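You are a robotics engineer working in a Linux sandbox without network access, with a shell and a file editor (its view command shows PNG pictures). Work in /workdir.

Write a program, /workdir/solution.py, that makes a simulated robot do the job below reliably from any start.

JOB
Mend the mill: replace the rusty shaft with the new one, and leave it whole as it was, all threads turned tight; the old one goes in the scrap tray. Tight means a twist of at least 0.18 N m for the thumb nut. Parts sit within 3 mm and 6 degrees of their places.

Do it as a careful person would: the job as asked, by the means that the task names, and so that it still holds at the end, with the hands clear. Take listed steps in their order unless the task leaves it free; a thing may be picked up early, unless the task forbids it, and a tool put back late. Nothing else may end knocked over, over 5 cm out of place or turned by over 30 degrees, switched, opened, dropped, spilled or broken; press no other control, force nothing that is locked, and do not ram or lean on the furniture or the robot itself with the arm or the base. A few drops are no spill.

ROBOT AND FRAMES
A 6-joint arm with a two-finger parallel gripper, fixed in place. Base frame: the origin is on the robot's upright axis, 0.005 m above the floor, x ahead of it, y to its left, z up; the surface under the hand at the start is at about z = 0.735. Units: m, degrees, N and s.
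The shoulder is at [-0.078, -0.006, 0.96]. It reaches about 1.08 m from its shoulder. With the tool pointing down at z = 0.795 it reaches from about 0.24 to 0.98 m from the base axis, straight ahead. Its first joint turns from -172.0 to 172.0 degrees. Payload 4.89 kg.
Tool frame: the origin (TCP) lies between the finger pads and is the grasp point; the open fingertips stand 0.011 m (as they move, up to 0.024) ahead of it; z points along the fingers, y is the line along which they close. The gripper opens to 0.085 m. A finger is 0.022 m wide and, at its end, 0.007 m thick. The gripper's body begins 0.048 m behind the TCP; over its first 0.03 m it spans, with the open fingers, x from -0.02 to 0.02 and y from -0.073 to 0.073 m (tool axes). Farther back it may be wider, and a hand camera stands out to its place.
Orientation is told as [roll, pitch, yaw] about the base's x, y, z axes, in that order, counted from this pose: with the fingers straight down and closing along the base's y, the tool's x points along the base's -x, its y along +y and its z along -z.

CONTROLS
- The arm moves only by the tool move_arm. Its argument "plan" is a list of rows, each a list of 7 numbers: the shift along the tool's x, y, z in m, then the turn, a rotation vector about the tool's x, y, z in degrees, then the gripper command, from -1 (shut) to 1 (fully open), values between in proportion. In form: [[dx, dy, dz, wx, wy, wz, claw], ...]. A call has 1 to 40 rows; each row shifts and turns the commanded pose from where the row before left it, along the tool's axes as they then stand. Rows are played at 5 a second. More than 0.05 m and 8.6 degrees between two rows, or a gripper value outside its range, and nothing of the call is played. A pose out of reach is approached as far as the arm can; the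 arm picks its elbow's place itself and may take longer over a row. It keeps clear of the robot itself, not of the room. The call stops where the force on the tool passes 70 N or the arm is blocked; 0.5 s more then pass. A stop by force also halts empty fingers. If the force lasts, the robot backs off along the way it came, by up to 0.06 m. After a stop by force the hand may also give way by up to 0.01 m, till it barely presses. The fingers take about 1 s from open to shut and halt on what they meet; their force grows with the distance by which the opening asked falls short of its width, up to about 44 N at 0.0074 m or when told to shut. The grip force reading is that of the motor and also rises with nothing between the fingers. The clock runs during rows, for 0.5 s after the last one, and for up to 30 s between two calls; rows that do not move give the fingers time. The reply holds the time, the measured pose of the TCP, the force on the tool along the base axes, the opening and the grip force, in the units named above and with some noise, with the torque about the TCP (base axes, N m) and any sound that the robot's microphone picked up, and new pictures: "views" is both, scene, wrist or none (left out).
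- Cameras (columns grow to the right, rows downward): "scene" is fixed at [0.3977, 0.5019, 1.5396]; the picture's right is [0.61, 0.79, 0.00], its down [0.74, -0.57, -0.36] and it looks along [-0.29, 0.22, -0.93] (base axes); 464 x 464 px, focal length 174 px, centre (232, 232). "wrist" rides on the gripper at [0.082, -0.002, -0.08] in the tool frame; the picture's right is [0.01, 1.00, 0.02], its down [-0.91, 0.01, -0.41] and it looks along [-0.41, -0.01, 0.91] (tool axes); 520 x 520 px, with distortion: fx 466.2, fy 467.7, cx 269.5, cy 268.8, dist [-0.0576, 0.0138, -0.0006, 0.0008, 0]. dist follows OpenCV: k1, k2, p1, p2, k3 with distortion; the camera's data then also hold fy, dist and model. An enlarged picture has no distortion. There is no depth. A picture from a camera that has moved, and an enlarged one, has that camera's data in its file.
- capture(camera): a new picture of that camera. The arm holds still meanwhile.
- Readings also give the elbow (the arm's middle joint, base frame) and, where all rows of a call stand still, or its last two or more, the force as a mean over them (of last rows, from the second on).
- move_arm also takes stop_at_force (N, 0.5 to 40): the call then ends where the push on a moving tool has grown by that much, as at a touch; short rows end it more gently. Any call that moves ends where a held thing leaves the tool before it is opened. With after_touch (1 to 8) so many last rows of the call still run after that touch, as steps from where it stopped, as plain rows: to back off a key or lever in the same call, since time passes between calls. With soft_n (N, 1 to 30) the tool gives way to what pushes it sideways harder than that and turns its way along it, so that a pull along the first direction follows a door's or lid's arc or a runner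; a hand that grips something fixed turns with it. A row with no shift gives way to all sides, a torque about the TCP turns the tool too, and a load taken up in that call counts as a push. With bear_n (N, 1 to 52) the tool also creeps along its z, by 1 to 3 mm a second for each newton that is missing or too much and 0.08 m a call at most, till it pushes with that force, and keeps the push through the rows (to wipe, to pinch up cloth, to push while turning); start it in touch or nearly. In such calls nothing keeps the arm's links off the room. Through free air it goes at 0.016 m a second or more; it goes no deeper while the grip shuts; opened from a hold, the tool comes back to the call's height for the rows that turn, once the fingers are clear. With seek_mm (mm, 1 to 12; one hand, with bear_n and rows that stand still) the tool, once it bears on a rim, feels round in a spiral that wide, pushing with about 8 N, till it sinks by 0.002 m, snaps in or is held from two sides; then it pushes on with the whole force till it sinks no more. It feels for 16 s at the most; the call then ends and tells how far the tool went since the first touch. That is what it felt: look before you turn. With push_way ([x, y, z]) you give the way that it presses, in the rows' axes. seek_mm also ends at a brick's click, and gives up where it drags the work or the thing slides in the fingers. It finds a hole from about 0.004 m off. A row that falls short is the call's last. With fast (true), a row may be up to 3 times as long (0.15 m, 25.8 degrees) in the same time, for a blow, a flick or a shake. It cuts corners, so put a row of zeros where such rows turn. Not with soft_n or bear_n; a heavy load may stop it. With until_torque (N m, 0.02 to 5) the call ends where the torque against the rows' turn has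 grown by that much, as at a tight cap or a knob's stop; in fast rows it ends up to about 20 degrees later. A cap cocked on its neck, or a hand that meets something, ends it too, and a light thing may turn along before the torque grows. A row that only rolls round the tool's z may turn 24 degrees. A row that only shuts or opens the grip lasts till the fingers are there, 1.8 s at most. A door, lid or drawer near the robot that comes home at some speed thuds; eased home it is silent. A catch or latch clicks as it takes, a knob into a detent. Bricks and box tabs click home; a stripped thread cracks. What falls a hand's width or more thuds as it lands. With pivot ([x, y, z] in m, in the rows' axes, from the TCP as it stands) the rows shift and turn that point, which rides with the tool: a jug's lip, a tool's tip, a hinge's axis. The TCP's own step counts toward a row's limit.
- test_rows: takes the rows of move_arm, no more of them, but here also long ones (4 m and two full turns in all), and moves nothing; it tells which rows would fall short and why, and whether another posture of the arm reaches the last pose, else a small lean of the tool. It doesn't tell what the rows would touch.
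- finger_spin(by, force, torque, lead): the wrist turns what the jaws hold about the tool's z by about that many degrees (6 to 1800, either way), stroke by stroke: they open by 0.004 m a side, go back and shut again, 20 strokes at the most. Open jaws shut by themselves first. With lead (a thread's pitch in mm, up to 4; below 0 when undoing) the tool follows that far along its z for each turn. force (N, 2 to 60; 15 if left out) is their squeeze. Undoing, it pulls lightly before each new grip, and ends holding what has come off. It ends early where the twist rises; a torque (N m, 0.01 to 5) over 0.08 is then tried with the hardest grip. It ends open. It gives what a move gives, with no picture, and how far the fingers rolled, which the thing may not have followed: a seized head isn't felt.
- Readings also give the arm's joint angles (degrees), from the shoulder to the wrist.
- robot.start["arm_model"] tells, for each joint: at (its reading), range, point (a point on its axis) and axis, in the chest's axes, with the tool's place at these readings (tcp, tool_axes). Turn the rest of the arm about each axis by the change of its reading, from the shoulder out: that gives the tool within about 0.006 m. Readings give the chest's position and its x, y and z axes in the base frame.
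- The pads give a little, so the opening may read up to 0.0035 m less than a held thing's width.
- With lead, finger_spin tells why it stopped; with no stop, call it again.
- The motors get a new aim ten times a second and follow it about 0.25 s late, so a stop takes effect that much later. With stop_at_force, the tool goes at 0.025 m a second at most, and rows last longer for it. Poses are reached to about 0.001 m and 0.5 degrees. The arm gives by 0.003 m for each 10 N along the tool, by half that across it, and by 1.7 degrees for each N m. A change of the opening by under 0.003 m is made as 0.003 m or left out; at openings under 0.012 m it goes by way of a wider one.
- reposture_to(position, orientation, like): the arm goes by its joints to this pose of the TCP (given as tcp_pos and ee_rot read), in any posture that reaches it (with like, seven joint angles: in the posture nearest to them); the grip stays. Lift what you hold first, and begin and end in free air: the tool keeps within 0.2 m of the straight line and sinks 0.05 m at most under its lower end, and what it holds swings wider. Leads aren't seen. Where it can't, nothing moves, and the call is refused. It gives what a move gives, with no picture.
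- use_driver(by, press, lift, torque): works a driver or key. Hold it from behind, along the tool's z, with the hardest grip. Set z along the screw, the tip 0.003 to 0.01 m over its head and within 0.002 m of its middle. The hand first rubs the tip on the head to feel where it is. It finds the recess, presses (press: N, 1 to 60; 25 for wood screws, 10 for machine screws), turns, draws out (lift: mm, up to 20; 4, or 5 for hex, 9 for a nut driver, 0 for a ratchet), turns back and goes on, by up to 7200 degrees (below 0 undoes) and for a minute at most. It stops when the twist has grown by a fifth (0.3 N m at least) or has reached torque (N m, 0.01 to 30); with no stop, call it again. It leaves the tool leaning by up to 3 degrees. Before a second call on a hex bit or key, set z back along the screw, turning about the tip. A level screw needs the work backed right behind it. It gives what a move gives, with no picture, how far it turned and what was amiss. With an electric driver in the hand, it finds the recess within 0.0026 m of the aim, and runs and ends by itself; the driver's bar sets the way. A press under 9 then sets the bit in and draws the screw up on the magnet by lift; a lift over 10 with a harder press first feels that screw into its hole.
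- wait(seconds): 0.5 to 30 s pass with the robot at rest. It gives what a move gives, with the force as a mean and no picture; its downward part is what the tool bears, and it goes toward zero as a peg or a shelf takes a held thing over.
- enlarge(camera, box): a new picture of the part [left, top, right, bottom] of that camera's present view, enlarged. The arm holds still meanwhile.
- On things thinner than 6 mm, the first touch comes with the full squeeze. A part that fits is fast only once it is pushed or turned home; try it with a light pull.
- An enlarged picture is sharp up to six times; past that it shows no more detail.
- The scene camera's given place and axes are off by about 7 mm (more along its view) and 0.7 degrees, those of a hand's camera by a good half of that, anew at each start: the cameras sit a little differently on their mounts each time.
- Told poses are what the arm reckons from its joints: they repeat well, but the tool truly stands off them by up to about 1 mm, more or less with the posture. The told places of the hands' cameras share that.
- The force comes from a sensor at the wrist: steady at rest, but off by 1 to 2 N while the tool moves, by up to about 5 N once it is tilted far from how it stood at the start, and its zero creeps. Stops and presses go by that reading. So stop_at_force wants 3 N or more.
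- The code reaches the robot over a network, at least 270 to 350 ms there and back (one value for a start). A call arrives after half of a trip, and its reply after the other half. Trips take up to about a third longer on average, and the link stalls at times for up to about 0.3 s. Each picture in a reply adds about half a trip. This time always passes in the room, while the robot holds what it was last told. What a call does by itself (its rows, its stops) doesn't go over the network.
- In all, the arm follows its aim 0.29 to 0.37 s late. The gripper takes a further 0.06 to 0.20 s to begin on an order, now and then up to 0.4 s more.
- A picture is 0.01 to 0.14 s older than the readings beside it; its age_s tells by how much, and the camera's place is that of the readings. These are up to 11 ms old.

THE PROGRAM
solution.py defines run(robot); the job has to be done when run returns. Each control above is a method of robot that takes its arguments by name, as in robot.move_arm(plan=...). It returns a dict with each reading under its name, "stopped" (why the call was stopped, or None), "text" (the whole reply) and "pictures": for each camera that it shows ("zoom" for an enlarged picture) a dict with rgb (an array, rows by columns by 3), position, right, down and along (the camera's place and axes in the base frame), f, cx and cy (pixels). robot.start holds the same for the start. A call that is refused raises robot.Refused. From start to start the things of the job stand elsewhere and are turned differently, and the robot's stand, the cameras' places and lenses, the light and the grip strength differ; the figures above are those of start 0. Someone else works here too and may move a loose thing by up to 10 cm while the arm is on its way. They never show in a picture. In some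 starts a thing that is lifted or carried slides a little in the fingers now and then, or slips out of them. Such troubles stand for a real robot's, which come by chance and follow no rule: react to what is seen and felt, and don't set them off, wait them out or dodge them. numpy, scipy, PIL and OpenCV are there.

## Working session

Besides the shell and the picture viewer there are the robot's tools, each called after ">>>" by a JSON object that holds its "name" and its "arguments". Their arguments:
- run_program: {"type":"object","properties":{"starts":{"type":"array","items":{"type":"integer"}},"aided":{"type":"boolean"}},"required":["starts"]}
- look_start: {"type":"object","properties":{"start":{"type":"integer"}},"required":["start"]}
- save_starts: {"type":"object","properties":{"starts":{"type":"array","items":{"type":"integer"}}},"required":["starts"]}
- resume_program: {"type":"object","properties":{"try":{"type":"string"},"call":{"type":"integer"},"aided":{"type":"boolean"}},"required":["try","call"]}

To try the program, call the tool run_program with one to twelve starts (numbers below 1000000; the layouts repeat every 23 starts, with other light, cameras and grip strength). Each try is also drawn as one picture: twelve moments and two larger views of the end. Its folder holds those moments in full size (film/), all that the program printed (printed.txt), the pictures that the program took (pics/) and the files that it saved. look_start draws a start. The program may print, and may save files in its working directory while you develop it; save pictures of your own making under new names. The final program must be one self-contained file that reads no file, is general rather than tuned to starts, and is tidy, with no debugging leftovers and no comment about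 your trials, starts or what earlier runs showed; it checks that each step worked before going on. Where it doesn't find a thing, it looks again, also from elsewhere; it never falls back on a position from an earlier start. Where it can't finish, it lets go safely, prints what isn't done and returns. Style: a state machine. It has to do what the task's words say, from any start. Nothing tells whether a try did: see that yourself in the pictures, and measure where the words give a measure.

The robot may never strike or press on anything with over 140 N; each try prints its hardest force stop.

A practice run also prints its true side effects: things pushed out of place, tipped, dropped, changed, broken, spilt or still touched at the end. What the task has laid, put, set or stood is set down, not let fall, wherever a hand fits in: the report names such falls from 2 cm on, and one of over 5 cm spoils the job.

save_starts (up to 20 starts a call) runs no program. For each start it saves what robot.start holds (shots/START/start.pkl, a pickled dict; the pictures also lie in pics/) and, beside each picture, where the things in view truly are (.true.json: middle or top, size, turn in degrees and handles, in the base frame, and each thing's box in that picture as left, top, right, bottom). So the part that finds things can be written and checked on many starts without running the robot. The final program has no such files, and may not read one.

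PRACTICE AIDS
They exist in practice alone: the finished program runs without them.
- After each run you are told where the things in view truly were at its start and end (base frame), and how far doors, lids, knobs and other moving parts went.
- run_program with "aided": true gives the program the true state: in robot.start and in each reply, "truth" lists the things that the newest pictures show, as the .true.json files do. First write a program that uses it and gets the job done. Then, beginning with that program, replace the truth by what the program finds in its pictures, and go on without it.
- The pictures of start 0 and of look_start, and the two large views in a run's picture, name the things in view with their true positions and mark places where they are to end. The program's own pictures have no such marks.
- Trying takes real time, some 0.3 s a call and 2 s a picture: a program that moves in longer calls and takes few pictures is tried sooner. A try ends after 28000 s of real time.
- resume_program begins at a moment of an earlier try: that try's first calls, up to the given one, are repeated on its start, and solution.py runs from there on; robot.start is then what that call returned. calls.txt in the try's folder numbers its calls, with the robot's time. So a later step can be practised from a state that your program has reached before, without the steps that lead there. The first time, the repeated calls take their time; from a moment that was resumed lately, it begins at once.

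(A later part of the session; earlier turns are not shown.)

```bash
cd /workdir && wc -l src/*.py dev/*.py && cat src/70_bench.py
```

```text
   101 src/10_geometry.py
   131 src/20_solids.py
   142 src/30_models.py
   152 src/40_fitting.py
    71 src/50_search.py
   159 src/60_arm.py
   294 src/70_bench.py
   661 src/80_job.py
    69 dev/base.py
    18 dev/data.py
   100 dev/devtools.py
    25 dev/dims.py
    25 dev/e1.py
    34 dev/e2.py
    23 dev/e3.py
    36 dev/e4.py
    37 dev/e5.py
    58 dev/e6.py
    50 dev/e7.py
    19 dev/e8.py
    19 dev/ed.py
    15 dev/layouts.py
    35 dev/lib.py
    14 dev/m.py
    52 dev/measure.py
    56 dev/refit.py
    32 dev/slides.py
     9 dev/track.py
  2437 total
# ------------------------------------------------------------------------------------- bench

class Place(Enum):
    MILL = auto()      # in its seat
    TABLE = auto()     # upright on the table
    TRAY = auto()
    ASTRAY = auto()    # at rest in any other way
    HAND = auto()
    UNKNOWN = auto()


LOOSE = (Place.TABLE, Place.TRAY, Place.ASTRAY)
LEVEL = (0.003, 0.003, 0.0001, 0, 0, 4)    # how far a thing may be from a guess (m, degrees)
ANYHOW = (0.003, 0.003, 0.003, 6, 6, 4)


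class Thing:
    """A loose thing, with where it was last seen and, for a part, its seat."""

    def __init__(self, name, kind, size, pose, place, seat=None):
        self.name, self.kind, self.size = name, kind, size
        self.pose, self.place, self.seat = pose, place, seat

    def body(self, pose=None):
        return self.kind.shape, scaled(self.pose if pose is None else pose, self.size)

    def skin(self, pose=None):
        shape, pose = self.body(pose)
        return apply(pose, shape.skin)

    def middle(self, pose=None):
        shape, pose = self.body(pose)
        return apply(pose, shape.middle)

    def resting(self, rotation, spot):
        """The pose with this rotation whose middle is over the spot and whose underside is on it."""
        return at(rotation, spot - np.append(self.middle(rotation)[:2], self.skin(rotation)[:, 2].min()))

    def ways_to_lie(self, rest):
        """The rotations that the thing can have in one of its rests."""
        period = (self.kind.period or 360) if 20 < tilt(turn(*rest)) < 160 else self.kind.period
        step = 15 if self.kind.shape.radius < 45 else 8
        return [turn(z=yaw) @ turn(*rest) for yaw in range(0, max(period, 1), step)]

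    def over_seat(self):
        off = inv(self.seat) @ self.pose
        return np.hypot(*off[:2, 3]) < 0.005 and tilt(off) < 12

    def misfit(self, pose):
        """How far a pose is off the seat, where 1 is the most that will do."""
        off = inv(self.seat) @ pose
        twist = abs(wrap(heading(off[:, 0]), self.kind.period)) if self.kind.period else 0
        return max(np.linalg.norm(off[:3, 3]) / 0.0024, max(tilt(off), twist) / 4.5)


def gap_to(points, bodies):
    """Each point's distance from the nearest body."""
    return np.min([np.ones(len(points))] + [
        shape.distance(apply(inv(pose), points)) * np.linalg.norm(pose[:3, 0])
        for shape, pose in bodies], axis=0)


class Bench:
    """The mill and the things about it: where they are, and how the hand gets round them."""
    CELL = 0.005

    def __init__(self, arm, mill, size):
        self.arm, self.mill, self.size, self.table = arm, mill, size, mill[2, 3]
        seats = [mill @ at(seat, seat[:3, 3] * size) for _, _, seat in STACK]
        self.parts = [Thing(name, kind, size, seat, Place.MILL, seat)
                      for (name, kind, _), seat in zip(STACK, seats)]
        self.new_shaft = Thing("new shaft", NEW_SHAFT_KIND, size, mill, Place.UNKNOWN, seats[0])
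        self.tray = Thing("scrap tray", Kind(TRAY), MM, mill, Place.UNKNOWN)
        self.block = Thing("wooden block", Kind(BLOCK, rests=[(90, 0, 0)], period=180), size,
                           mill, Place.UNKNOWN)
        self.things = [*self.parts, self.new_shaft, self.tray, self.block]

    def bodies(self, but=None, places=(Place.MILL, *LOOSE)):
        frame = [(FRAME, scaled(self.mill, self.size))] if Place.MILL in places else []
        return frame + [thing.body() for thing in self.things
                        if thing is not but and thing.place in places]

    def on_table(self, point):
        return np.array([point[0], point[1], self.table])

    # getting about

    def strain(self, tool, width, bodies):
        """How awkward and cramped a pose of the hand is; infinite where it can't be taken."""
        points = apply(tool, hand_points(width))
        if points[:, 2].min() < self.table or not self.arm.reaches(shift(z=0.03) @ tool):
            return np.inf
        room = gap_to(np.vstack([points + rise * UP for rise in (0, 0.02, 0.045)]), bodies).min()
        if room < 0.001:
            return np.inf
        return abs(self.arm.polar(tool)[2]) / 90 + 4 * max(0.0, 1 - room / 0.02) ** 2

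    def ceiling(self):
        """The height above everything that stands on the table."""
        return max(apply(pose, shape.skin)[:, 2].max() for shape, pose in self.bodies()) + 0.018

    def travel(self, goal, load=np.zeros((0, 3)), jaws=None):
        """Queues the way up, across and down to a pose.

        load is what is held, as points in the tool frame; jaws is the opening to come down with.
        """
        arm, ceiling = self.arm, self.ceiling()
        points = np.vstack([hand_points(0.02), load])
        poses = [shift(z=max(0.0, ceiling - apply(pose, points)[:, 2].min())) @ pose
                 for pose in arm.arc(goal)]
        arm.line(poses[0], 0.03).pause(1)
        for pose in poses[1:]:
            arm.line(pose, 0.048)
        return (arm.pause(1) if jaws is None else arm.jaws(jaws)).line(goal, 0.03)

    def view(self, target, distance, swing=0.0, lean=0.0):
        """Looks at a point with the empty hand, from swing degrees off the arm's own direction."""
        arm = self.arm
        for extra, share in ((0, 1), (12, 1), (12, 0.6), (24, 0.4), (36, 0)):
            pose = arm.viewpoint(target, distance, arm.bearing(target) + share * swing, lean + extra)
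            low = apply(pose, hand_points(0.02))[:, 2].min()
            pose = shift(z=max(0.0, self.ceiling() - low)) @ pose
            if arm.reaches(pose):
                break
        else:
            pose = arm.viewpoint(target, distance, arm.bearing(target), -25)
        return self.travel(pose, jaws=arm.OPEN).look()

    # finding things

    def refine(self, thing, pose, views, spread=LEVEL, about=None, blur=(3, 2, 1.5, 1, 1)):
        """The thing's pose fitted to the views; spread is along and round the axes of about."""
        about = shift(*thing.middle(pose)) if about is None else about
        start = inv(about) @ pose
        x, _ = fit(views, lambda x, _: [thing.body(about @ nudge(x) @ start)], spread,
                   self.bodies(thing), blur)
        return about @ nudge(x) @ start

    def belief(self, thing, pose, views):
        return odds(views, *thing.body(pose), self.bodies(thing))[0]

    def best_of(self, thing, poses, views, radius=0.016, spread=LEVEL, plane=np.eye(4)):
        """The poses near those given that suit the views best, with their odds, the best first."""
        shifted = best_shifts(views, thing.kind.shape, [thing.body(pose)[1] for pose in poses],
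                              self.bodies(thing), radius, 4, plane)
        starts = [scaled(pose, 1 / thing.size) for pose in shifted]
        found = [self.refine(thing, pose, views, spread, at(plane, thing.middle(pose))) for pose in starts]
        return sorted([(self.belief(thing, pose, views), pose) for pose in found], key=lambda item: -item[0])

    def search_table(self, thing, views, radius):
        """The thing's likeliest pose in each of its rests, on the table round its last place."""
        found = []
        for rest in [(0, 0, 0), *thing.kind.rests]:
            extent = np.ptp(thing.skin(turn(*rest)), axis=0)
            centre = self.on_table(thing.middle()) + min(0.02, extent[2] / 2) * UP
            spots = blobs(views, unlike_table, np.sqrt(extent[0] * extent[1]), centre, radius,
                          self.bodies(thing))
            ways = thing.ways_to_lie(rest)
            poses = [thing.resting(way, self.on_table(spot))
                     for spot in itertools.islice(spots, 25 if len(ways) == 1 else 5) for way in ways]
            found += self.best_of(thing, poses, views)[:1]
            found and log("   search", thing.name, rest, round(found[-1][0]), found[-1][1][:3, 3])  #DEV
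            if found and found[-1][0] > 150:
                break
        return found

    def search_mill(self, part, views):
        """The part's likeliest poses over its seat and on the mill's plate."""
        over = [shift(z=z * self.size) @ part.seat for z in np.arange(0, part.kind.entry + 1, 1.5)]
        if part.kind is CRANK_KIND:
            over = [at(way, pose[:3, 3]) for pose in over[::3] for way in part.ways_to_lie((0, 0, 0))]
        spots = [apply(scaled(self.mill, self.size), (x, y, PLATE.high[2]))
                 for x in (-60, -30, 0, 30, 60) for y in (-45, -15, 15, 45)]
        found = self.best_of(part, over, views, 0.004, ANYHOW)[:1]
        for rest in [(0, 0, 0), *part.kind.rests]:
            poses = [part.resting(way, spot) for spot in spots for way in part.ways_to_lie(rest)]
            found += self.best_of(part, poses, views, 0.016, ANYHOW)[:1]
        log("   on mill", part.name, [(round(score), pose[:3, 3].round(3).tolist(), round(tilt(pose))) for score, pose in found])  #DEV
        return found

    def find_tray(self, views, radius):
        """Fits the tray, whose size is not known, to the darkest patch; tells whether it is there."""
        tray, found = self.tray, []
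        bodies = self.bodies(tray)
        centre = self.on_table(tray.middle()) + 0.017 * UP
        for spot in itertools.islice(blobs(views, dark, 0.12, centre, radius, bodies), 1):
            grid = level_grid(spot, 0.13, 0.004)
            level = ndimage.uniform_filter(tint_map(views, dark, grid, bodies)[0], 3)
            patches, _ = ndimage.label(ndimage.binary_opening(level > level.max() / 2, iterations=5))
            cells = grid[patches == patches[len(grid) // 2, len(grid) // 2]]
            middle, sides, yaw = cv2.minAreaRect(cells[:, :2].astype(np.float32))
            start = shift(*middle, self.table) @ turn(z=yaw + 90 * (sides[1] > sides[0]))
            for stretch in itertools.product((-0.06, 0.06), (-0.08, 0.04), (-0.12, 0.02)):
                x, _ = fit(views, lambda x, _: [(TRAY, scaled(start @ nudge(x), MM * (1 + x[6:])))],
                           [0.01, 0.01, 0, 0, 0, 6, 0.06, 0.06, 0.08], bodies, (5, 4, 3, 2, 1.5),
                           np.append(np.zeros(6), stretch))
                pose, size = start @ nudge(x), MM * (1 + x[6:])
                found.append((odds(views, TRAY, scaled(pose, size), bodies)[0], pose, size))
        score, pose, size = max(found, key=lambda item: item[0], default=(0, None, None))
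        log("   tray", round(score), None if pose is None else (pose[:3, 3], heading(pose[:, 0]), size * 1000))  #DEV
        if score > 30:
            tray.pose, tray.size, tray.place = pose, size, Place.TABLE
        return score > 30

    def search_views(self, centre):
        """Yields growing lists of views of the table: of a spot, and then of all around it."""
        centre, views = self.on_table(centre), []
        around = turn(z=self.arm.bearing(centre))
        for offset, swings in (((0, 0), (-40, 40)), ((-0.16, 0), (0,)), ((0, -0.2), (0, 60)),
                               ((0, 0.2), (0, -60)), ((0.16, 0), (-70, 70)), ((-0.16, -0.25), (0,)),
                               ((-0.16, 0.25), (0,))):
            target = centre + apply(around, [*offset, 0.02])
            views = views + [self.view(target, 0.42, swing) for swing in swings]
            yield views

    def look_closely(self, thing, pose):
        """Two near views of a thing, from sides where nothing hides it."""
        arm, middle, bodies = self.arm, thing.middle(pose), self.bodies(thing)

        def shown(swing):
            eye = (arm.viewpoint(middle, 0.3, arm.bearing(middle) + swing, 10) @ arm.first.told)[:3, 3]
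            points = thing.skin(pose)[::5]
            return np.mean(~np.any([shape.hides(apply(inv(place), points), apply(inv(place), eye))
                                    for shape, place in bodies], axis=0)) - abs(swing) / 400

        return [self.view(middle, 0.3, max((side * swing for swing in (30, 55, 80)), key=shown), 10)
                for side in (-1, 1)]

    def confirm(self, thing, pose):
        """Looks closely at a pose; if the thing is there, notes how it lies."""
        views, middle = self.look_closely(thing, pose), thing.middle(pose)
        spot = np.append(middle[:2], thing.skin(pose)[:, 2].min())
        score, pose = self.best_of(thing, [pose], views, 0.01)[0]
        if thing.place is not Place.TABLE:
            others = [thing.resting(way, spot) for rest in [(0, 0, 0), *thing.kind.rests]
                      for way in thing.ways_to_lie(rest)]
            for poses, spread, margin in ((others, LEVEL, 3), ([pose], ANYHOW, 20), (others, ANYHOW, 20)):
                better, other = self.best_of(thing, poses, views, 0.01, spread)[0]
                if better > score + margin:
                    score, pose = better, other
        log("   confirm", thing.name, round(score), pose[:3, 3], round(tilt(pose))); truth(_JOB[0], thing, pose); show(views, [thing.body(pose)], "confirm", self.bodies(thing))  #DEV
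        if score < 30:
            return False
        standing = tilt(pose) < 5 and pose[2, 3] < self.table + 0.002
        thing.pose, thing.place = pose, Place.TABLE if standing else Place.ASTRAY
        return True

    def hunt(self, thing):
        """Searches for a thing, farther and farther from its last place."""
        thing.place, tried = Place.UNKNOWN, []
        near_mill = thing.seat is not None and apart(thing.pose, self.mill) < 0.3
        for views in self.search_views(thing.middle()):
            radius = min(0.45, 0.08 + 0.06 * len(views))
            if thing is self.tray:
                if self.find_tray(views, radius + 0.2):
                    return True
                continue
            found = self.search_table(thing, views, radius)
            if near_mill and len(views) == 2:
                close = [self.view(self.mill[:3, 3] + 0.11 * UP, 0.27, swing, 5) for swing in (80, 0, -80)]
                found += self.search_mill(thing, close)
            for score, pose in sorted(found, key=lambda item: -item[0]):
                if score > 15 and all(np.linalg.norm(thing.middle(pose) - old) > 0.012 for old in tried):
                    tried.append(thing.middle(pose))
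                    if self.confirm(thing, pose):
                        return True
        return False

    def sits_right(self, part, views):
        """Whether the views show a part in its seat."""
        heights = np.arange(0, part.kind.catch + 1, 1.5) * self.size
        spread = (0.0005, 0.0005, 0.002, 2, 2, 3)
        home = self.refine(part, part.seat, views, spread)
        score, pose = self.best_of(part, [shift(z=z) @ part.seat for z in heights], views, 0.002, spread)[0]
        if score < self.belief(part, home, views) + 10:
            score, pose = self.belief(part, home, views), home
        log("   sits", part.name, round(score), round(part.misfit(pose), 2), (inv(part.seat) @ pose)[:3, 3] * 1000, rotvec(inv(part.seat) @ pose)); truth(_JOB[0], part, part.seat)  #DEV
        return score > 10 and part.misfit(pose) < 1

    def in_tray(self, thing):
        skin = apply(inv(self.tray.body()[1]), thing.skin())
        return np.all(np.abs(skin[:, :2]) < TRAY.high[:2]) and skin[:, 2].max() < 50

    def bare(self, views, bodies, unseen):
        """A grid on the table round the mill, and each point's distance from what isn't bare table.

        unseen tells whether places that none of the views shows count as taken.
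        """
        grid = level_grid(self.mill[:3, 3], 0.36, self.CELL)
        level, count = tint_map(views, unlike_table, grid + 0.008 * UP, bodies)
        taken = (ndimage.gaussian_filter(level, 1.2) > 0.55) | (unseen & (count == 0))
        return grid, self.CELL * ndimage.distance_transform_edt(np.pad(~taken, 1))[1:-1, 1:-1]
```

```bash
cd /workdir && cat src/80_job.py
```

```text
# --------------------------------------------------------------------------------------- job

TABLE_GUESS = 0.735   # the table's rough height (m)
PITCH = 0.88          # the studs' thread (mm)
THREAD = 0.005        # how far over its seat a nut takes the thread (m)
STROKE = 330.0        # how far the wrist turns a nut in one grip (degrees)
SNUG = 0.11           # the twist at which a nut has met the bar (N m)
TIGHT = 0.28          # the twist that the nuts are done up to (N m)


class State(Enum):
    FIND_MILL = auto()
    SURVEY = auto()
    CHOOSE = auto()
    LOCATE = auto()
    GRASP = auto()
    UNSCREW = auto()
    LIFT = auto()
    PARK = auto()
    SCRAP = auto()
    SEAT = auto()
    SCREW = auto()
    TIGHTEN = auto()
    INSPECT = auto()
    RECOVER = auto()
    GIVE_UP = auto()
    WITHDRAW = auto()
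    DONE = auto()


class Hopeless(Exception):
    """The job can't be finished."""


class Job:
    """The state machine. Each state is the method of its name and returns the next state."""

    def __init__(self, robot):
        self.robot, self.arm = robot, Arm(robot)
        self.bench = None
        self.views = []           # of the table, before anything was moved
        self.part = None          # the part being worked on
        self.goal = None          # the state that takes it where it is to go
        self.hold = None          # the grasp on it
        self.grip = None          # its pose in the tool frame while it is held
        self.target = None        # where it enters the mill
        self.threaded = set()     # the nuts that are on their threads
        self.tight = False        # whether they have been done up
        self.buried = False       # whether a stray part has to be uncovered
        self.shunned = []         # places where a part could not be set down
        self.tries = Counter()

    def run(self):
        state = State.FIND_MILL
        state = restore(self, state)  #DEV
        while state is not State.DONE:
            log(state.name, self.part.name if self.part else "", "t", self.arm.reply["time_s"], "call", self.robot.calls); checkpoint(self, state)  #DEV
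            try:
                state = getattr(self, state.name.lower())()
            except (Trouble, Hopeless, self.robot.Refused) as trouble:
                print(f"{state.name.lower()}: {trouble}")
                log("!! TROUBLE", repr(trouble))  #DEV
                if state in (State.GIVE_UP, State.WITHDRAW):
                    state = State.WITHDRAW if state is State.GIVE_UP else State.DONE
                elif isinstance(trouble, Hopeless) or not self.bench:
                    state = State.GIVE_UP
                else:
                    state = State.RECOVER

    def attempt(self, what, limit):
        self.tries[what] += 1
        if self.tries[what] > limit:
            raise Hopeless(f"could not {what}")

    # finding the mill and what lies about it

    def find_mill(self):
        """Sweeps the camera over the table, and faces each green patch that may be the mill."""
        arm = self.arm
        first = arm.polar(arm.pose)[0]
        for bearing in sorted(range(-100, 101, 25), key=lambda angle: abs(angle - first)):
            spots = self.green_spots(self.sweep_to(bearing, 8))
            if spots:
                distance = np.hypot(*(spots[0] - arm.shoulder)[:2])
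                lean = np.degrees(np.arctan2(distance - 0.47, 0.4)) - 24
                guess = self.spot_mill(self.sweep_to(np.clip(arm.bearing(spots[0]), -100, 100), lean))
                if guess is not None and self.measure_mill(guess):
                    self.threaded = set(self.nuts())
                    return State.SURVEY
        raise Hopeless("the mill is nowhere to be seen")

    def sweep_to(self, bearing, lean):
        above_base = shift(*self.arm.shoulder[:2], TABLE_GUESS + 0.4)
        return self.swing_to(above_base @ turn(z=bearing) @ shift(0.55) @ down(0, lean))

    def swing_to(self, pose):
        for step in self.arm.arc(pose)[1:]:
            self.arm.line(step, 0.048)
        self.views.append(self.arm.jaws(self.arm.OPEN).look())
        return self.views[-1]

    def green_spots(self, view):
        centre = np.append(self.arm.shoulder[:2], TABLE_GUESS + 0.074)
        return list(itertools.islice(blobs([view], green, 0.13, centre, 1.05, [], surround=2), 3))

    def spot_mill(self, view):
        """The mill's rough pose, found by its green plate, or None."""
        poses = [scaled(shift(*spot[:2], TABLE_GUESS) @ turn(z=yaw), MM)
                 for spot in self.green_spots(view) for yaw in range(0, 180, 5)]
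        found = []
        for pose, flip in itertools.product(best_shifts([view], FRAME, poses, [], 0.045, 5), (0, 180)):
            start = scaled(pose, 1 / MM) @ turn(z=flip)
            x, _ = fit([view], lambda x, _: whole_mill(scaled(start @ nudge(x), MM * (1 + x[6]))),
                       [0.01, 0.01, 0.005, 0, 0, 4, 0.04], blur=(8, 6, 4, 3, 2, 2))
            bodies = whole_mill(scaled(start @ nudge(x), MM * (1 + x[6])))
            found.append((sum(odds([view], *body, bodies)[0] for body in bodies), start @ nudge(x)))
        score, pose = max(found, key=lambda item: item[0], default=(0, None))
        log("   mill odds", round(score))  #DEV
        return pose if score > 100 else None

    def measure_mill(self, guess):
        """Fits the mill's pose and size and the camera's mount to views from several sides."""
        arm, heart = self.arm, guess[:3, 3] + 0.12 * UP
        bearing = arm.bearing(heart)
        for distance, swing, lean in ((0.26, -75, 0), (0.27, 0, 35), (0.24, 0, 0), (0.26, 75, 0)):
            self.swing_to(shift(z=0.02 * (lean > 0)) @ arm.viewpoint(heart, distance, bearing + swing, lean))
        for side in (0.12, -0.16):
            target = guess[:3, 3] + apply(turn(z=bearing), [-0.1, side, 0])
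            self.swing_to(arm.viewpoint(target, 0.5, arm.bearing(target), 0))

        def model(x, view):
            view.remount(nudge(x[7:]))
            return whole_mill(scaled(guess @ nudge(x), MM * (1 + x[6])))

        views, found = self.views[-7:], []
        spread = np.array([0.02, 0.02, 0.02, 0, 0, 3, 0.04, 0.005, 0.004, 0.008, 0.6, 0.6, 0.6])
        ray = (heart - views[0].eye) @ guess[:3, :3]
        for height in (-0.012, 0.004, 0.02):
            x = np.append(ray * height / ray[2], np.zeros(10))
            x, _ = fit(views, model, np.append(spread[:6], spread[6:] / 5), blur=(16, 12, 9, 7), start=x)
            found.append(fit(views, model, spread, blur=(6, 5, 4, 3, 2, 1.5, 1), start=x))
        x, support = fit(views, lambda x, view: model(x, view) + view.hand(), spread,
                         blur=(1.5, 1, 1), start=max(found, key=lambda item: item[1])[0])
        log("   mill", round(support, 2), (guess @ nudge(x))[:3, 3], heading((guess @ nudge(x))[:, 0]), "k", x[6], "mount", x[7:10] * 1000, x[10:], "moved", x[:3] * 1000)  #DEV
        if support < 0.53:
            return False
        arm.mount = nudge(x[7:])
        for view in self.views:
            view.remount(arm.mount)
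        self.bench = Bench(arm, guess @ nudge(x), MM * (1 + x[6]))
        return True

    def survey(self):
        bench = self.bench
        if not (bench.find_tray(self.views, 0.6) or bench.hunt(bench.tray)):
            raise Hopeless("the scrap tray is nowhere to be seen")
        for thing in (bench.new_shaft, bench.block):
            score, pose = max(bench.search_table(thing, self.views, 0.4), key=lambda item: item[0],
                              default=(0, None))
            if score > 40:
                thing.pose, thing.place = pose, Place.TABLE
        if bench.new_shaft.place is Place.UNKNOWN and not bench.hunt(bench.new_shaft):
            raise Hopeless("the new shaft is nowhere to be seen")
        return State.CHOOSE

    # the order of work

    def nuts(self):
        return [part for part in self.bench.parts if part.kind is NUT_KIND]

    def stack(self):
        """The parts of the mended mill, from the bottom up."""
        return [self.bench.new_shaft, *self.bench.parts[1:]]

    def strays(self):
        return [part for part in self.bench.parts if part.place in (Place.ASTRAY, Place.UNKNOWN)]

    def choose(self):
        """Picks the next part and where it goes. Parts over a stray one come off first."""
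        rusty = self.bench.parts[0]
        seated = [part for part in [rusty, *self.stack()] if part.place is Place.MILL]
        missing = [part for part in self.stack() if part.place is not Place.MILL]
        if self.buried:
            self.buried = False
            self.part, self.goal = seated[-1], State.PARK
        elif self.strays():
            self.part = self.strays()[-1]
            its_turn = rusty.place is Place.TRAY and self.part is missing[0]
            self.goal = State.SEAT if its_turn else State.PARK
        elif rusty.place is not Place.TRAY:
            self.part, self.goal = seated[-1] if rusty in seated else rusty, State.PARK
        elif len(self.threaded) == 2 and not self.tight:
            return State.TIGHTEN
        elif missing:
            self.part, self.goal = missing[0], State.SEAT
        else:
            return State.INSPECT
        if self.part is rusty:
            self.goal = State.SCRAP
        return State.LOCATE

    def dig_out(self, complaint):
        """A part that can't be seen or reached may lie under others in the mill."""
        if self.bench.parts[1].place is not Place.MILL or apart(self.part.pose, self.bench.mill) > 0.2:
            raise Hopeless(complaint)
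        print(complaint)
        self.buried = True
        return State.CHOOSE

    def locate(self):
        """With the hand still empty, looks at where the part is to go and at the part."""
        bench, part = self.bench, self.part
        self.attempt(f"pick up the {part.name}", 10)
        if self.goal is State.SCRAP and not bench.hunt(bench.tray):
            raise Hopeless("the scrap tray is nowhere to be seen")
        if part.place is not Place.MILL:
            if not (part.place in LOOSE and bench.confirm(part, part.pose) or bench.hunt(part)):
                return self.dig_out(f"the {part.name} is nowhere to be seen")
            if self.goal is State.SCRAP and bench.in_tray(part):
                part.place = Place.TRAY
            elif part.misfit(part.pose) < 1 and part.kind is not NUT_KIND:
                part.place = Place.MILL
            if part.place is {State.PARK: Place.TABLE, State.SCRAP: Place.TRAY, State.SEAT: Place.MILL}[self.goal]:
                return State.CHOOSE
        if self.goal is State.SEAT:
            self.target = self.way_in(part)
        return State.GRASP

    def way_in(self, part):
        """The part's seat, moved over to the shaft's square end if the part is threaded on that."""
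        bench, shaft = self.bench, self.bench.new_shaft
        if part.kind not in (BAR_KIND, COLLAR_KIND, CRANK_KIND):
            return part.seat
        end = Thing("square end", Kind(SQUARE_END), shaft.size, shaft.seat, Place.MILL)
        views, bodies = [], bench.bodies(shaft)
        for swing in (-35, 35):
            bench.view(end.middle(), 0.17, swing, 5)
            views.append(self.arm.zoom(end.middle(), 0.04))
        poses = [end.body(shaft.seat @ turn(z=yaw))[1] for yaw in range(-45, 45, 5)]
        start = scaled(best_shifts(views, SQUARE_END, poses, bodies, 0.0036, 1)[0], 1 / end.size)
        x, support = fit(views, lambda x, _: [end.body(start @ nudge(x))],
                         [0.001, 0.001, 0.0005, 0, 0, 4], bodies, (3, 2, 2, 1.5))
        off = inv(shaft.seat) @ start @ nudge(x)
        log("   square", round(support, 2), off[:3, 3] * 1000, heading(off[:, 0])); truth(self, shaft, start @ nudge(x)); show(views, [end.body(start @ nudge(x))], "square")  #DEV
        if support < 0.35:
            raise Trouble("the shaft's end is not where it should be")
        twist = wrap(heading(off[:, 0]), 90) if part.kind is CRANK_KIND else 0
        return at(bench.mill, part.seat[:3, 3]) @ shift(*off[:2, 3]) @ turn(z=twist)

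    # taking a part

    def plan_grasp(self, part):
        """The easiest grasp on a part: its cost, the hold, and the part's pose as the hold has it.

        A round part can be taken from any side, but is kept the way round it was where that is easy.
        """
        bench, kind, options = self.bench, part.kind, []
        loose = bench.bodies(part, LOOSE)
        bodies = loose if part.over_seat() else bench.bodies(part)
        spins = [0] if kind.period else range(0, 360, 15)
        pose = part.pose
        if not kind.period and part.over_seat():
            pose, spins = pose @ turn(z=-heading((inv(part.seat) @ pose)[:, 0])), [0]
        elif not kind.period and 5 < tilt(pose) < 175:
            pose = pose @ turn(z=heading(pose[2, :2]))
        holds = kind.grasps if part.over_seat() else kind.grasps + kind.righting
        for rank, hold in enumerate(holds):
            tool, gap = hold.tool(part.size), hold.gap * MM
            cost = 0.4 * rank + 5 * (hold not in kind.grasps)
            if self.goal is State.SEAT and hold in kind.grasps:
                cost += bench.strain(self.target @ tool, gap, loose)
            for spin in spins:
                taken = pose @ turn(z=spin)
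                turned = spin != 0 and part is not bench.new_shaft
                skew = abs((taken @ tool)[2, 1])
                options.append((cost + bench.strain(taken @ tool, gap, bodies) + 1.5 * turned + 10 * skew,
                                hold, taken))
        return min(options, key=lambda option: option[0])

    def grasp(self):
        arm, bench, part = self.arm, self.bench, self.part
        cost, self.hold, pose = self.plan_grasp(part)
        tool, gap = self.hold.tool(part.size), self.hold.gap * MM
        log("   plan", round(cost, 2), tuple(self.hold), "rel yaw", round(self.arm.polar(pose @ tool)[2]))  #DEV
        if np.isinf(cost):
            return self.dig_out(f"the hand can't get at the {part.name}")
        tips = apply(pose @ tool, hand_points(gap)[:6])[:, 2].min()
        hover = max(0.045, part.skin()[:, 2].max() + 0.02 - tips)
        view = bench.travel(shift(z=hover) @ pose @ tool, jaws=gap).look()
        score, seen = bench.best_of(part, [pose], [view], 0.002 if part.over_seat() else 0.006)[0]
        log("   seen", round(score), round(bench.belief(part, pose, [view])), (seen - pose)[:3, 3] * 1000, rotvec(inv(pose) @ seen)); truth(self, part, seen); show([view], [part.body(seen)], "seen", bench.bodies(part))  #DEV
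        if part.place is Place.TABLE and (score < 5 or score > bench.belief(part, pose, [view]) + 40):
            return State.LOCATE
        part.pose = seen if part.place is Place.MILL and part.kind.period and score > 15 else pose
        arm.line(shift(z=hover - 0.012) @ part.pose @ tool).pause().play()
        arm.trim()
        goal = (part.pose @ tool)[2, 3]
        if arm.lower(goal, 5.0, 0.004) and arm.pose[2, 3] > goal + 0.002:
< truncated lines 299-354 >
...    return arm.jaws(self.hold.gap * MM).pause().rise(0.02, 0.01).rise(0.025).look()

    # putting a part down

    def set_down(self, pose, place):
        """Sets the held part down at a pose, feeling for what it is to rest on."""
        arm, part = self.arm, self.part
        self.steer(shift(z=0.016) @ pose, 0.025)
        self.see_grip()
        self.steer(shift(z=0.009) @ pose).play()
        goal = (pose @ inv(self.grip))[2, 3]
        touched = arm.lower(goal - 0.012)
        log("   set down at", round((arm.pose[2, 3] - goal) * 1000, 1), touched)  #DEV
        if not touched or arm.pose[2, 3] > goal + 0.007:
            self.shunned.append(pose)
            raise Trouble(f"the {part.name} does not come to rest where it should")
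        self.release(place)

    def parking(self, part, views):
        """Yields poses for the held part on bare table, upright if the hold allows it.

        They begin before the mill, on the side where the part belongs.
        """
        arm, bench, hold = self.arm, self.bench, self.hold
        bodies, centre = bench.bodies(part), bench.mill[:3, 3]
        grid, room = bench.bare(self.views, whole_mill(scaled(bench.mill, bench.size)), True)
        for view in views:
            room = np.minimum(room, bench.bare([view], [*bodies, part.body(view.tool @ self.grip)], False)[1])
        front = 2 * part.seat[:3, 3] - centre - apply(turn(z=arm.bearing(centre)), [0.14, 0, 0])
        spots = grid[::3, ::3][room[::3, ::3] > 0.04]
        yaw = arm.bearing(front) + 30 if hold in part.kind.righting else heading(arm.pose[:, 1]) - 90
        tip = np.sign(hold.lean) * part.kind.rests[0][1] if abs(hold.lean) > 65 else 0
        for margin, spot in itertools.product(
                (0.04, 0.02), spots[np.argsort(np.linalg.norm((spots - front)[:, :2], axis=1))]):
            pose = part.resting(turn(z=yaw - hold.yaw) @ turn(y=tip), spot)
            skin, tool = part.skin(pose), pose @ inv(self.grip)
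            cells = np.round((skin - grid[0, 0])[:, :2] / bench.CELL).astype(int).clip(0, len(room) - 1)
            if (room[cells[:, 0], cells[:, 1]].min() > 0.75 * margin and gap_to(skin, bodies).min() > margin
                    and arm.reaches(tool) and all(apart(pose, bad) > 0.05 for bad in self.shunned)
                    and gap_to(apply(tool, hand_points(hold.gap * MM)), bodies).min() > 0.6 * margin):
                yield pose

    def park(self):
        """Carries the part over a bare spot, sees that it is still bare, and sets the part down."""
        part, views, last = self.part, [], None
        for _ in range(4):
            pose = next(self.parking(part, views), last)
            if pose is None:
                raise Hopeless(f"there is no room to put the {part.name} down")
            log("   spot", pose[:3, 3])  #DEV
            if last is not None and apart(pose, last) < 0.04:
                break
            self.carry(self.over(pose))
            views, last = views + [self.see_grip()], pose
        self.carry(shift(z=0.08) @ pose)
        self.set_down(pose, Place.TABLE if tilt(pose) < 5 else Place.ASTRAY)
        return State.CHOOSE

    def bed_in_tray(self):
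        """How the held shaft can best be laid in the tray."""
        bench, shaft, tray = self.bench, self.part, self.bench.tray
        options = []
        for askew, end, side in itertools.product((0, 12, -12), (0, 180), (1, -1)):
            lying = turn(y=side * shaft.kind.rests[0][1]) @ turn(z=-self.hold.yaw)
            pose = shaft.resting(turn(z=heading(tray.pose[:, 0]) + askew + end) @ lying,
                                 tray.pose[:3, 3] + 0.003 * UP)
            tool = shift(z=0.008) @ pose @ inv(self.grip)
            options.append((bench.strain(tool, self.hold.gap * MM, bench.bodies(tray)) + abs(askew) / 30, pose))
        cost, pose = min(options, key=lambda option: option[0])
        if np.isinf(cost):
            raise Hopeless("the hand can't get at the scrap tray")
        return pose

    def scrap(self):
        bench, shaft, tray = self.bench, self.part, self.bench.tray
        self.attempt("lay the rusty shaft in the tray", 6)
        self.carry(self.over(self.bed_in_tray()))
        view = self.see_grip()
        score, _ = bench.best_of(tray, [tray.pose], [view], 0.003)[0]
        log("   tray still there", round(score))  #DEV
        if score < 10:
            return State.SCRAP if bench.find_tray([view], 0.25) else State.PARK
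        pose = self.bed_in_tray()
        self.carry(shift(z=0.08) @ pose)
        self.set_down(pose, Place.ASTRAY)
        if bench.confirm(shaft, shaft.pose) and bench.in_tray(shaft):
            shaft.place = Place.TRAY
        return State.CHOOSE

    def push_to(self, pose, slack):
        """Feels the held part down to a pose, seeking its hole where it catches."""
        arm = self.arm
        goal = (pose @ inv(self.grip))[2, 3]
        for reach in (3, 3, 5, None):
            if not arm.lower(goal - 0.003) or arm.pose[2, 3] < goal + slack:
                log("   down", round((arm.pose[2, 3] - goal) * 1000, 1))  #DEV
                return True
            log("   CAUGHT", round((arm.pose[2, 3] - goal) * 1000, 1))  #DEV
            if reach is None or self.part.kind is HOPPER_KIND:
                return False
            arm.pause(3).play(bear_n=6, seek_mm=reach)
            log("   seek", arm.reply.get("the tool went since the first touch"), arm.reply["time_s"])  #DEV
            arm.aim = arm.pose
            arm.rise(0.002).pause(1).play()
            arm.aim = arm.pose

    def seat(self):
        arm, bench, part, target = self.arm, self.bench, self.part, self.target
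        self.attempt(f"seat the {part.name}", 9)
        entry, slack = part.kind.entry * part.size, min(0.006, part.kind.catch * part.size / 2)
        self.carry(self.over(target))
        if self.over(target)[2, 3] > target[2, 3] + entry + 0.045:
            self.see_grip()
            self.steer(self.over(target)).pause(1)
        self.steer(shift(z=entry + 0.012) @ target, 0.015)
        self.see_grip()
        self.steer(shift(z=entry + 0.005) @ target).pause().play()
        arm.trim()
        if part.kind is BAR_KIND:
            seated = self.push_to(shift(z=entry - 0.007) @ target, 0.002)
            if seated:
                self.steer(shift(z=entry - 0.01) @ part.seat).pause().play()
                seated = self.push_to(part.seat, slack)
        else:
            seated = self.push_to(shift(z=THREAD * (part.kind is NUT_KIND)) @ target, slack)
        if not seated:
            arm.rise(entry, 0.005).play()
            return State.SEAT if self.tries[f"seat the {part.name}"] % 3 else State.PARK
        if part.kind is NUT_KIND:
            return State.SCREW
        if part.kind is CRANK_KIND:
            self.steer(at(bench.mill, (arm.pose @ self.grip)[:3, 3])).pause().play()
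        view = self.release(Place.ASTRAY)
        if bench.sits_right(part, [view]) or bench.sits_right(part, bench.look_closely(part, part.seat)):
            part.pose, part.place = part.seat, Place.MILL
        return State.CHOOSE

    # the nuts

    def nut_tool(self, nut, height):
        """The tool's pose for turning a nut that stands at a height over its seat."""
        return shift(z=height) @ nut.seat @ NUT_KIND.grasps[0].tool(nut.size)

    def regrip_nut(self, wrist):
        """Opens, rolls the wrist to an angle and shuts on the nut again."""
        arm, hold = self.arm, NUT_KIND.grasps[0]
        arm.jaws(hold.gap * MM).roll(wrist - arm.wrist).pause().jaws(0).play()
        if abs(arm.width - hold.width * self.bench.size) > 0.003:
            raise Trouble("there is no nut between the fingers")

    def turn_nut(self, angle, **stop):
        """Turns the nut by one stroke of the wrist; tells whether its twist stopped that."""
        self.regrip_nut(-angle / 2)
        return self.arm.roll(angle, PITCH * MM * angle / 360).play(**stop)

    def on_thread(self):
        """Pulls lightly on the gripped nut; tells whether its thread holds it."""
        arm = self.arm
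        arm.pause(3).play()
        z, force = arm.pose[2, 3], arm.reply["mean force"][2]
        arm.rise(0.004, 0.002).pause(4).play()
        risen, pull = arm.pose[2, 3] - z, force - arm.reply["mean force"][2]
        log("   pull", round(risen * 1000, 1), round(pull, 1), force, "err", round((z - arm.aim[2, 3] + .004) * 1000, 1))  #DEV
        arm.rise(-0.004).play()
        return pull > 3 and risen < 0.003

    def unscrew(self):
        arm, nut = self.arm, self.part
        self.tight = False
        for stroke in range(12):
            self.turn_nut(-STROKE)
            if stroke >= 3 and not self.on_thread():
                self.threaded.discard(nut)
                nut.pose = shift(z=THREAD) @ nut.seat
                arm.jaws(self.hold.gap * MM).line(at(arm.aim, self.nut_tool(nut, THREAD)[:3, 3]))
                self.regrip_nut(0)
                nut.pose = at(arm.pose @ inv(self.hold.tool(nut.size)), nut.pose[:3, 3])
                return State.LIFT
        raise Trouble(f"the {nut.name} does not come off")

    def screw(self):
        """Starts the nut on its thread and runs it down to a little short of the bar."""
        arm, nut = self.arm, self.part
        nut.pose, nut.place, arm.held_width = shift(z=THREAD) @ nut.seat, Place.ASTRAY, None
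        arm.jaws(self.hold.gap * MM).line(self.nut_tool(nut, THREAD)).pause().play()
        arm.trim()
        self.regrip_nut(-75)
        arm.roll(150, 0.001).play()
        for _ in range(5):
            stopped = self.turn_nut(STROKE, until_torque=SNUG)
            log("   run", stopped, arm.reply["torque"], arm.reply["wrist_force"], arm.pose[2, 3])  #DEV
            if stopped:
                break
        if not self.on_thread():
            raise Trouble(f"the {nut.name} has not taken its thread")
        self.threaded.add(nut)
        nut.pose, nut.place = nut.seat, Place.MILL
        self.leave_nut()
        return State.CHOOSE

    def nut_gap(self, nut):
        """How far a nut is seen to stand over its seat."""
        bench, middle = self.bench, nut.middle(nut.seat)
        bench.view(middle, 0.2, 0, 30)
        view = self.arm.zoom(middle, 0.05)
        seen = bench.refine(nut, shift(z=0.001) @ nut.seat, [view], (1e-4, 1e-4, 0.002, 0, 0, 0),
                            blur=(5, 3, 2, 1.5))
        log("   gap", nut.name, round((seen[2, 3] - nut.seat[2, 3]) * 1000, 2)); truth(self, nut, seen); show([view], [nut.body(seen)], "gap")  #DEV
        return seen[2, 3] - nut.seat[2, 3]

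    def to_nut(self, nut):
        arm, tool = self.arm, self.nut_tool(nut, 0.0005)
        self.bench.travel(shift(z=0.015) @ tool, jaws=NUT_KIND.grasps[0].gap * MM).pause().play()
        arm.trim()
        if arm.lower(tool[2, 3], 5.0, 0.004) and arm.pose[2, 3] > tool[2, 3] + 0.002:
            raise Trouble(f"the fingers met something on their way to the {nut.name}")

    def leave_nut(self):
        self.arm.jaws(NUT_KIND.grasps[0].gap * MM).pause(1).rise(0.02).roll(-self.arm.wrist).play()

    def tighten(self):
        """Brings the nuts down in turn, so that the bar stays level, until neither gives."""
        arm, nuts = self.arm, self.nuts()
        self.attempt("tighten the nuts", 4)
        lead = (self.nut_gap(nuts[0]) - self.nut_gap(nuts[1])) / (PITCH * MM) * 360
        angle, firm, snug = min(abs(lead) + 70, STROKE), 0, False
        for nut in (nuts if lead > 0 else nuts[::-1]) * 12:
            self.to_nut(nut)
            if snug:
                reached, rolled = arm.spin(100, PITCH, TIGHT)
                log("   spin", nut.name, reached, rolled, arm.reply["time_s"])  #DEV
                firm = (firm + 1 if rolled < 15 else 1) if reached else 0
            else:
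                snug = self.turn_nut(angle, until_torque=SNUG)
                log("   snug", nut.name, snug, round(arm.wrist + angle / 2), arm.reply["torque"], arm.reply["wrist_force"])  #DEV
                angle = 140
            self.leave_nut()
            if firm == 3:
                self.tight = True
                return State.CHOOSE
        raise Trouble("the nuts do not come tight")

    # ending

    def inspect(self):
        """Looks the mill and the tray over once more."""
        bench, rusty, crank = self.bench, self.bench.parts[0], self.bench.parts[-1]
        self.attempt("get everything to stay in its place", 3)
        views = [bench.view(bench.mill[:3, 3] + 0.13 * UP, 0.25, swing, 20) for swing in (-45, 0, 45)]
        askew = [part for part in bench.parts[2:] if not bench.sits_right(part, views)]
        if askew == [crank]:
            crank.place = Place.ASTRAY
            return State.CHOOSE
        if not (bench.hunt(bench.tray) and bench.confirm(rusty, rusty.pose) and bench.in_tray(rusty)):
            rusty.place = Place.UNKNOWN
            return State.CHOOSE
        rusty.place = Place.TRAY
        for part in askew:
            print(f"Not done: the {part.name} does not look to be in its place.")
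        if not askew:
            print("The mill is mended and the rusty shaft lies in the scrap tray.")
        return State.WITHDRAW

    def recover(self):
        """Backs off. A part still held is put down; a lost one will be looked for."""
        arm, part = self.arm, self.part
        self.attempt("get over its troubles", 25)
        arm.halt()
        if arm.held_width:
            arm.rise(0.03, 0.005).play(stop_at_force=25)
            return State.SCRAP if self.goal is State.SCRAP else State.PARK
        if part and part.place is Place.HAND:
            part.pose, part.place = between(part.pose, arm.pose @ self.grip, 0.7), Place.UNKNOWN
            fallen(self)  #DEV
        elif arm.claw == -1:
            arm.jaws(arm.width + 0.008).pause(1)
        arm.rise(0.04, 0.01).play()
        return State.CHOOSE

    def give_up(self):
        """Sets down what is held, and says what is left undone."""
        bench, self.arm.rows = self.bench, []
        undone = ["the mill was not found"] if not bench else [
            f"the {part.name} is not in the mill" for part in self.stack() if part.place is not Place.MILL]
        if bench and bench.parts[0].place is not Place.TRAY:
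            undone.append("the rusty shaft is not in the scrap tray")
        if bench and not self.tight:
            undone.append("the nuts have not been tightened")
        print("Not done: " + "; ".join(undone or ["the last check"]) + ".")
        if self.arm.held_width:
            self.park()
        return State.WITHDRAW

    def withdraw(self):
        arm = self.arm
        arm.halt()
        if arm.held_width:
            arm.lower(self.bench.table)
            self.release(Place.ASTRAY)
        elif arm.claw == -1:
            arm.jaws(arm.width + 0.008)
        arm.rise(max(0.0, TABLE_GUESS + 0.33 - arm.aim[2, 3]), 0.02).pause().play()
        return State.DONE


def run(robot):
    robot = Spy(robot)  #DEV
    Job(robot).run()
```

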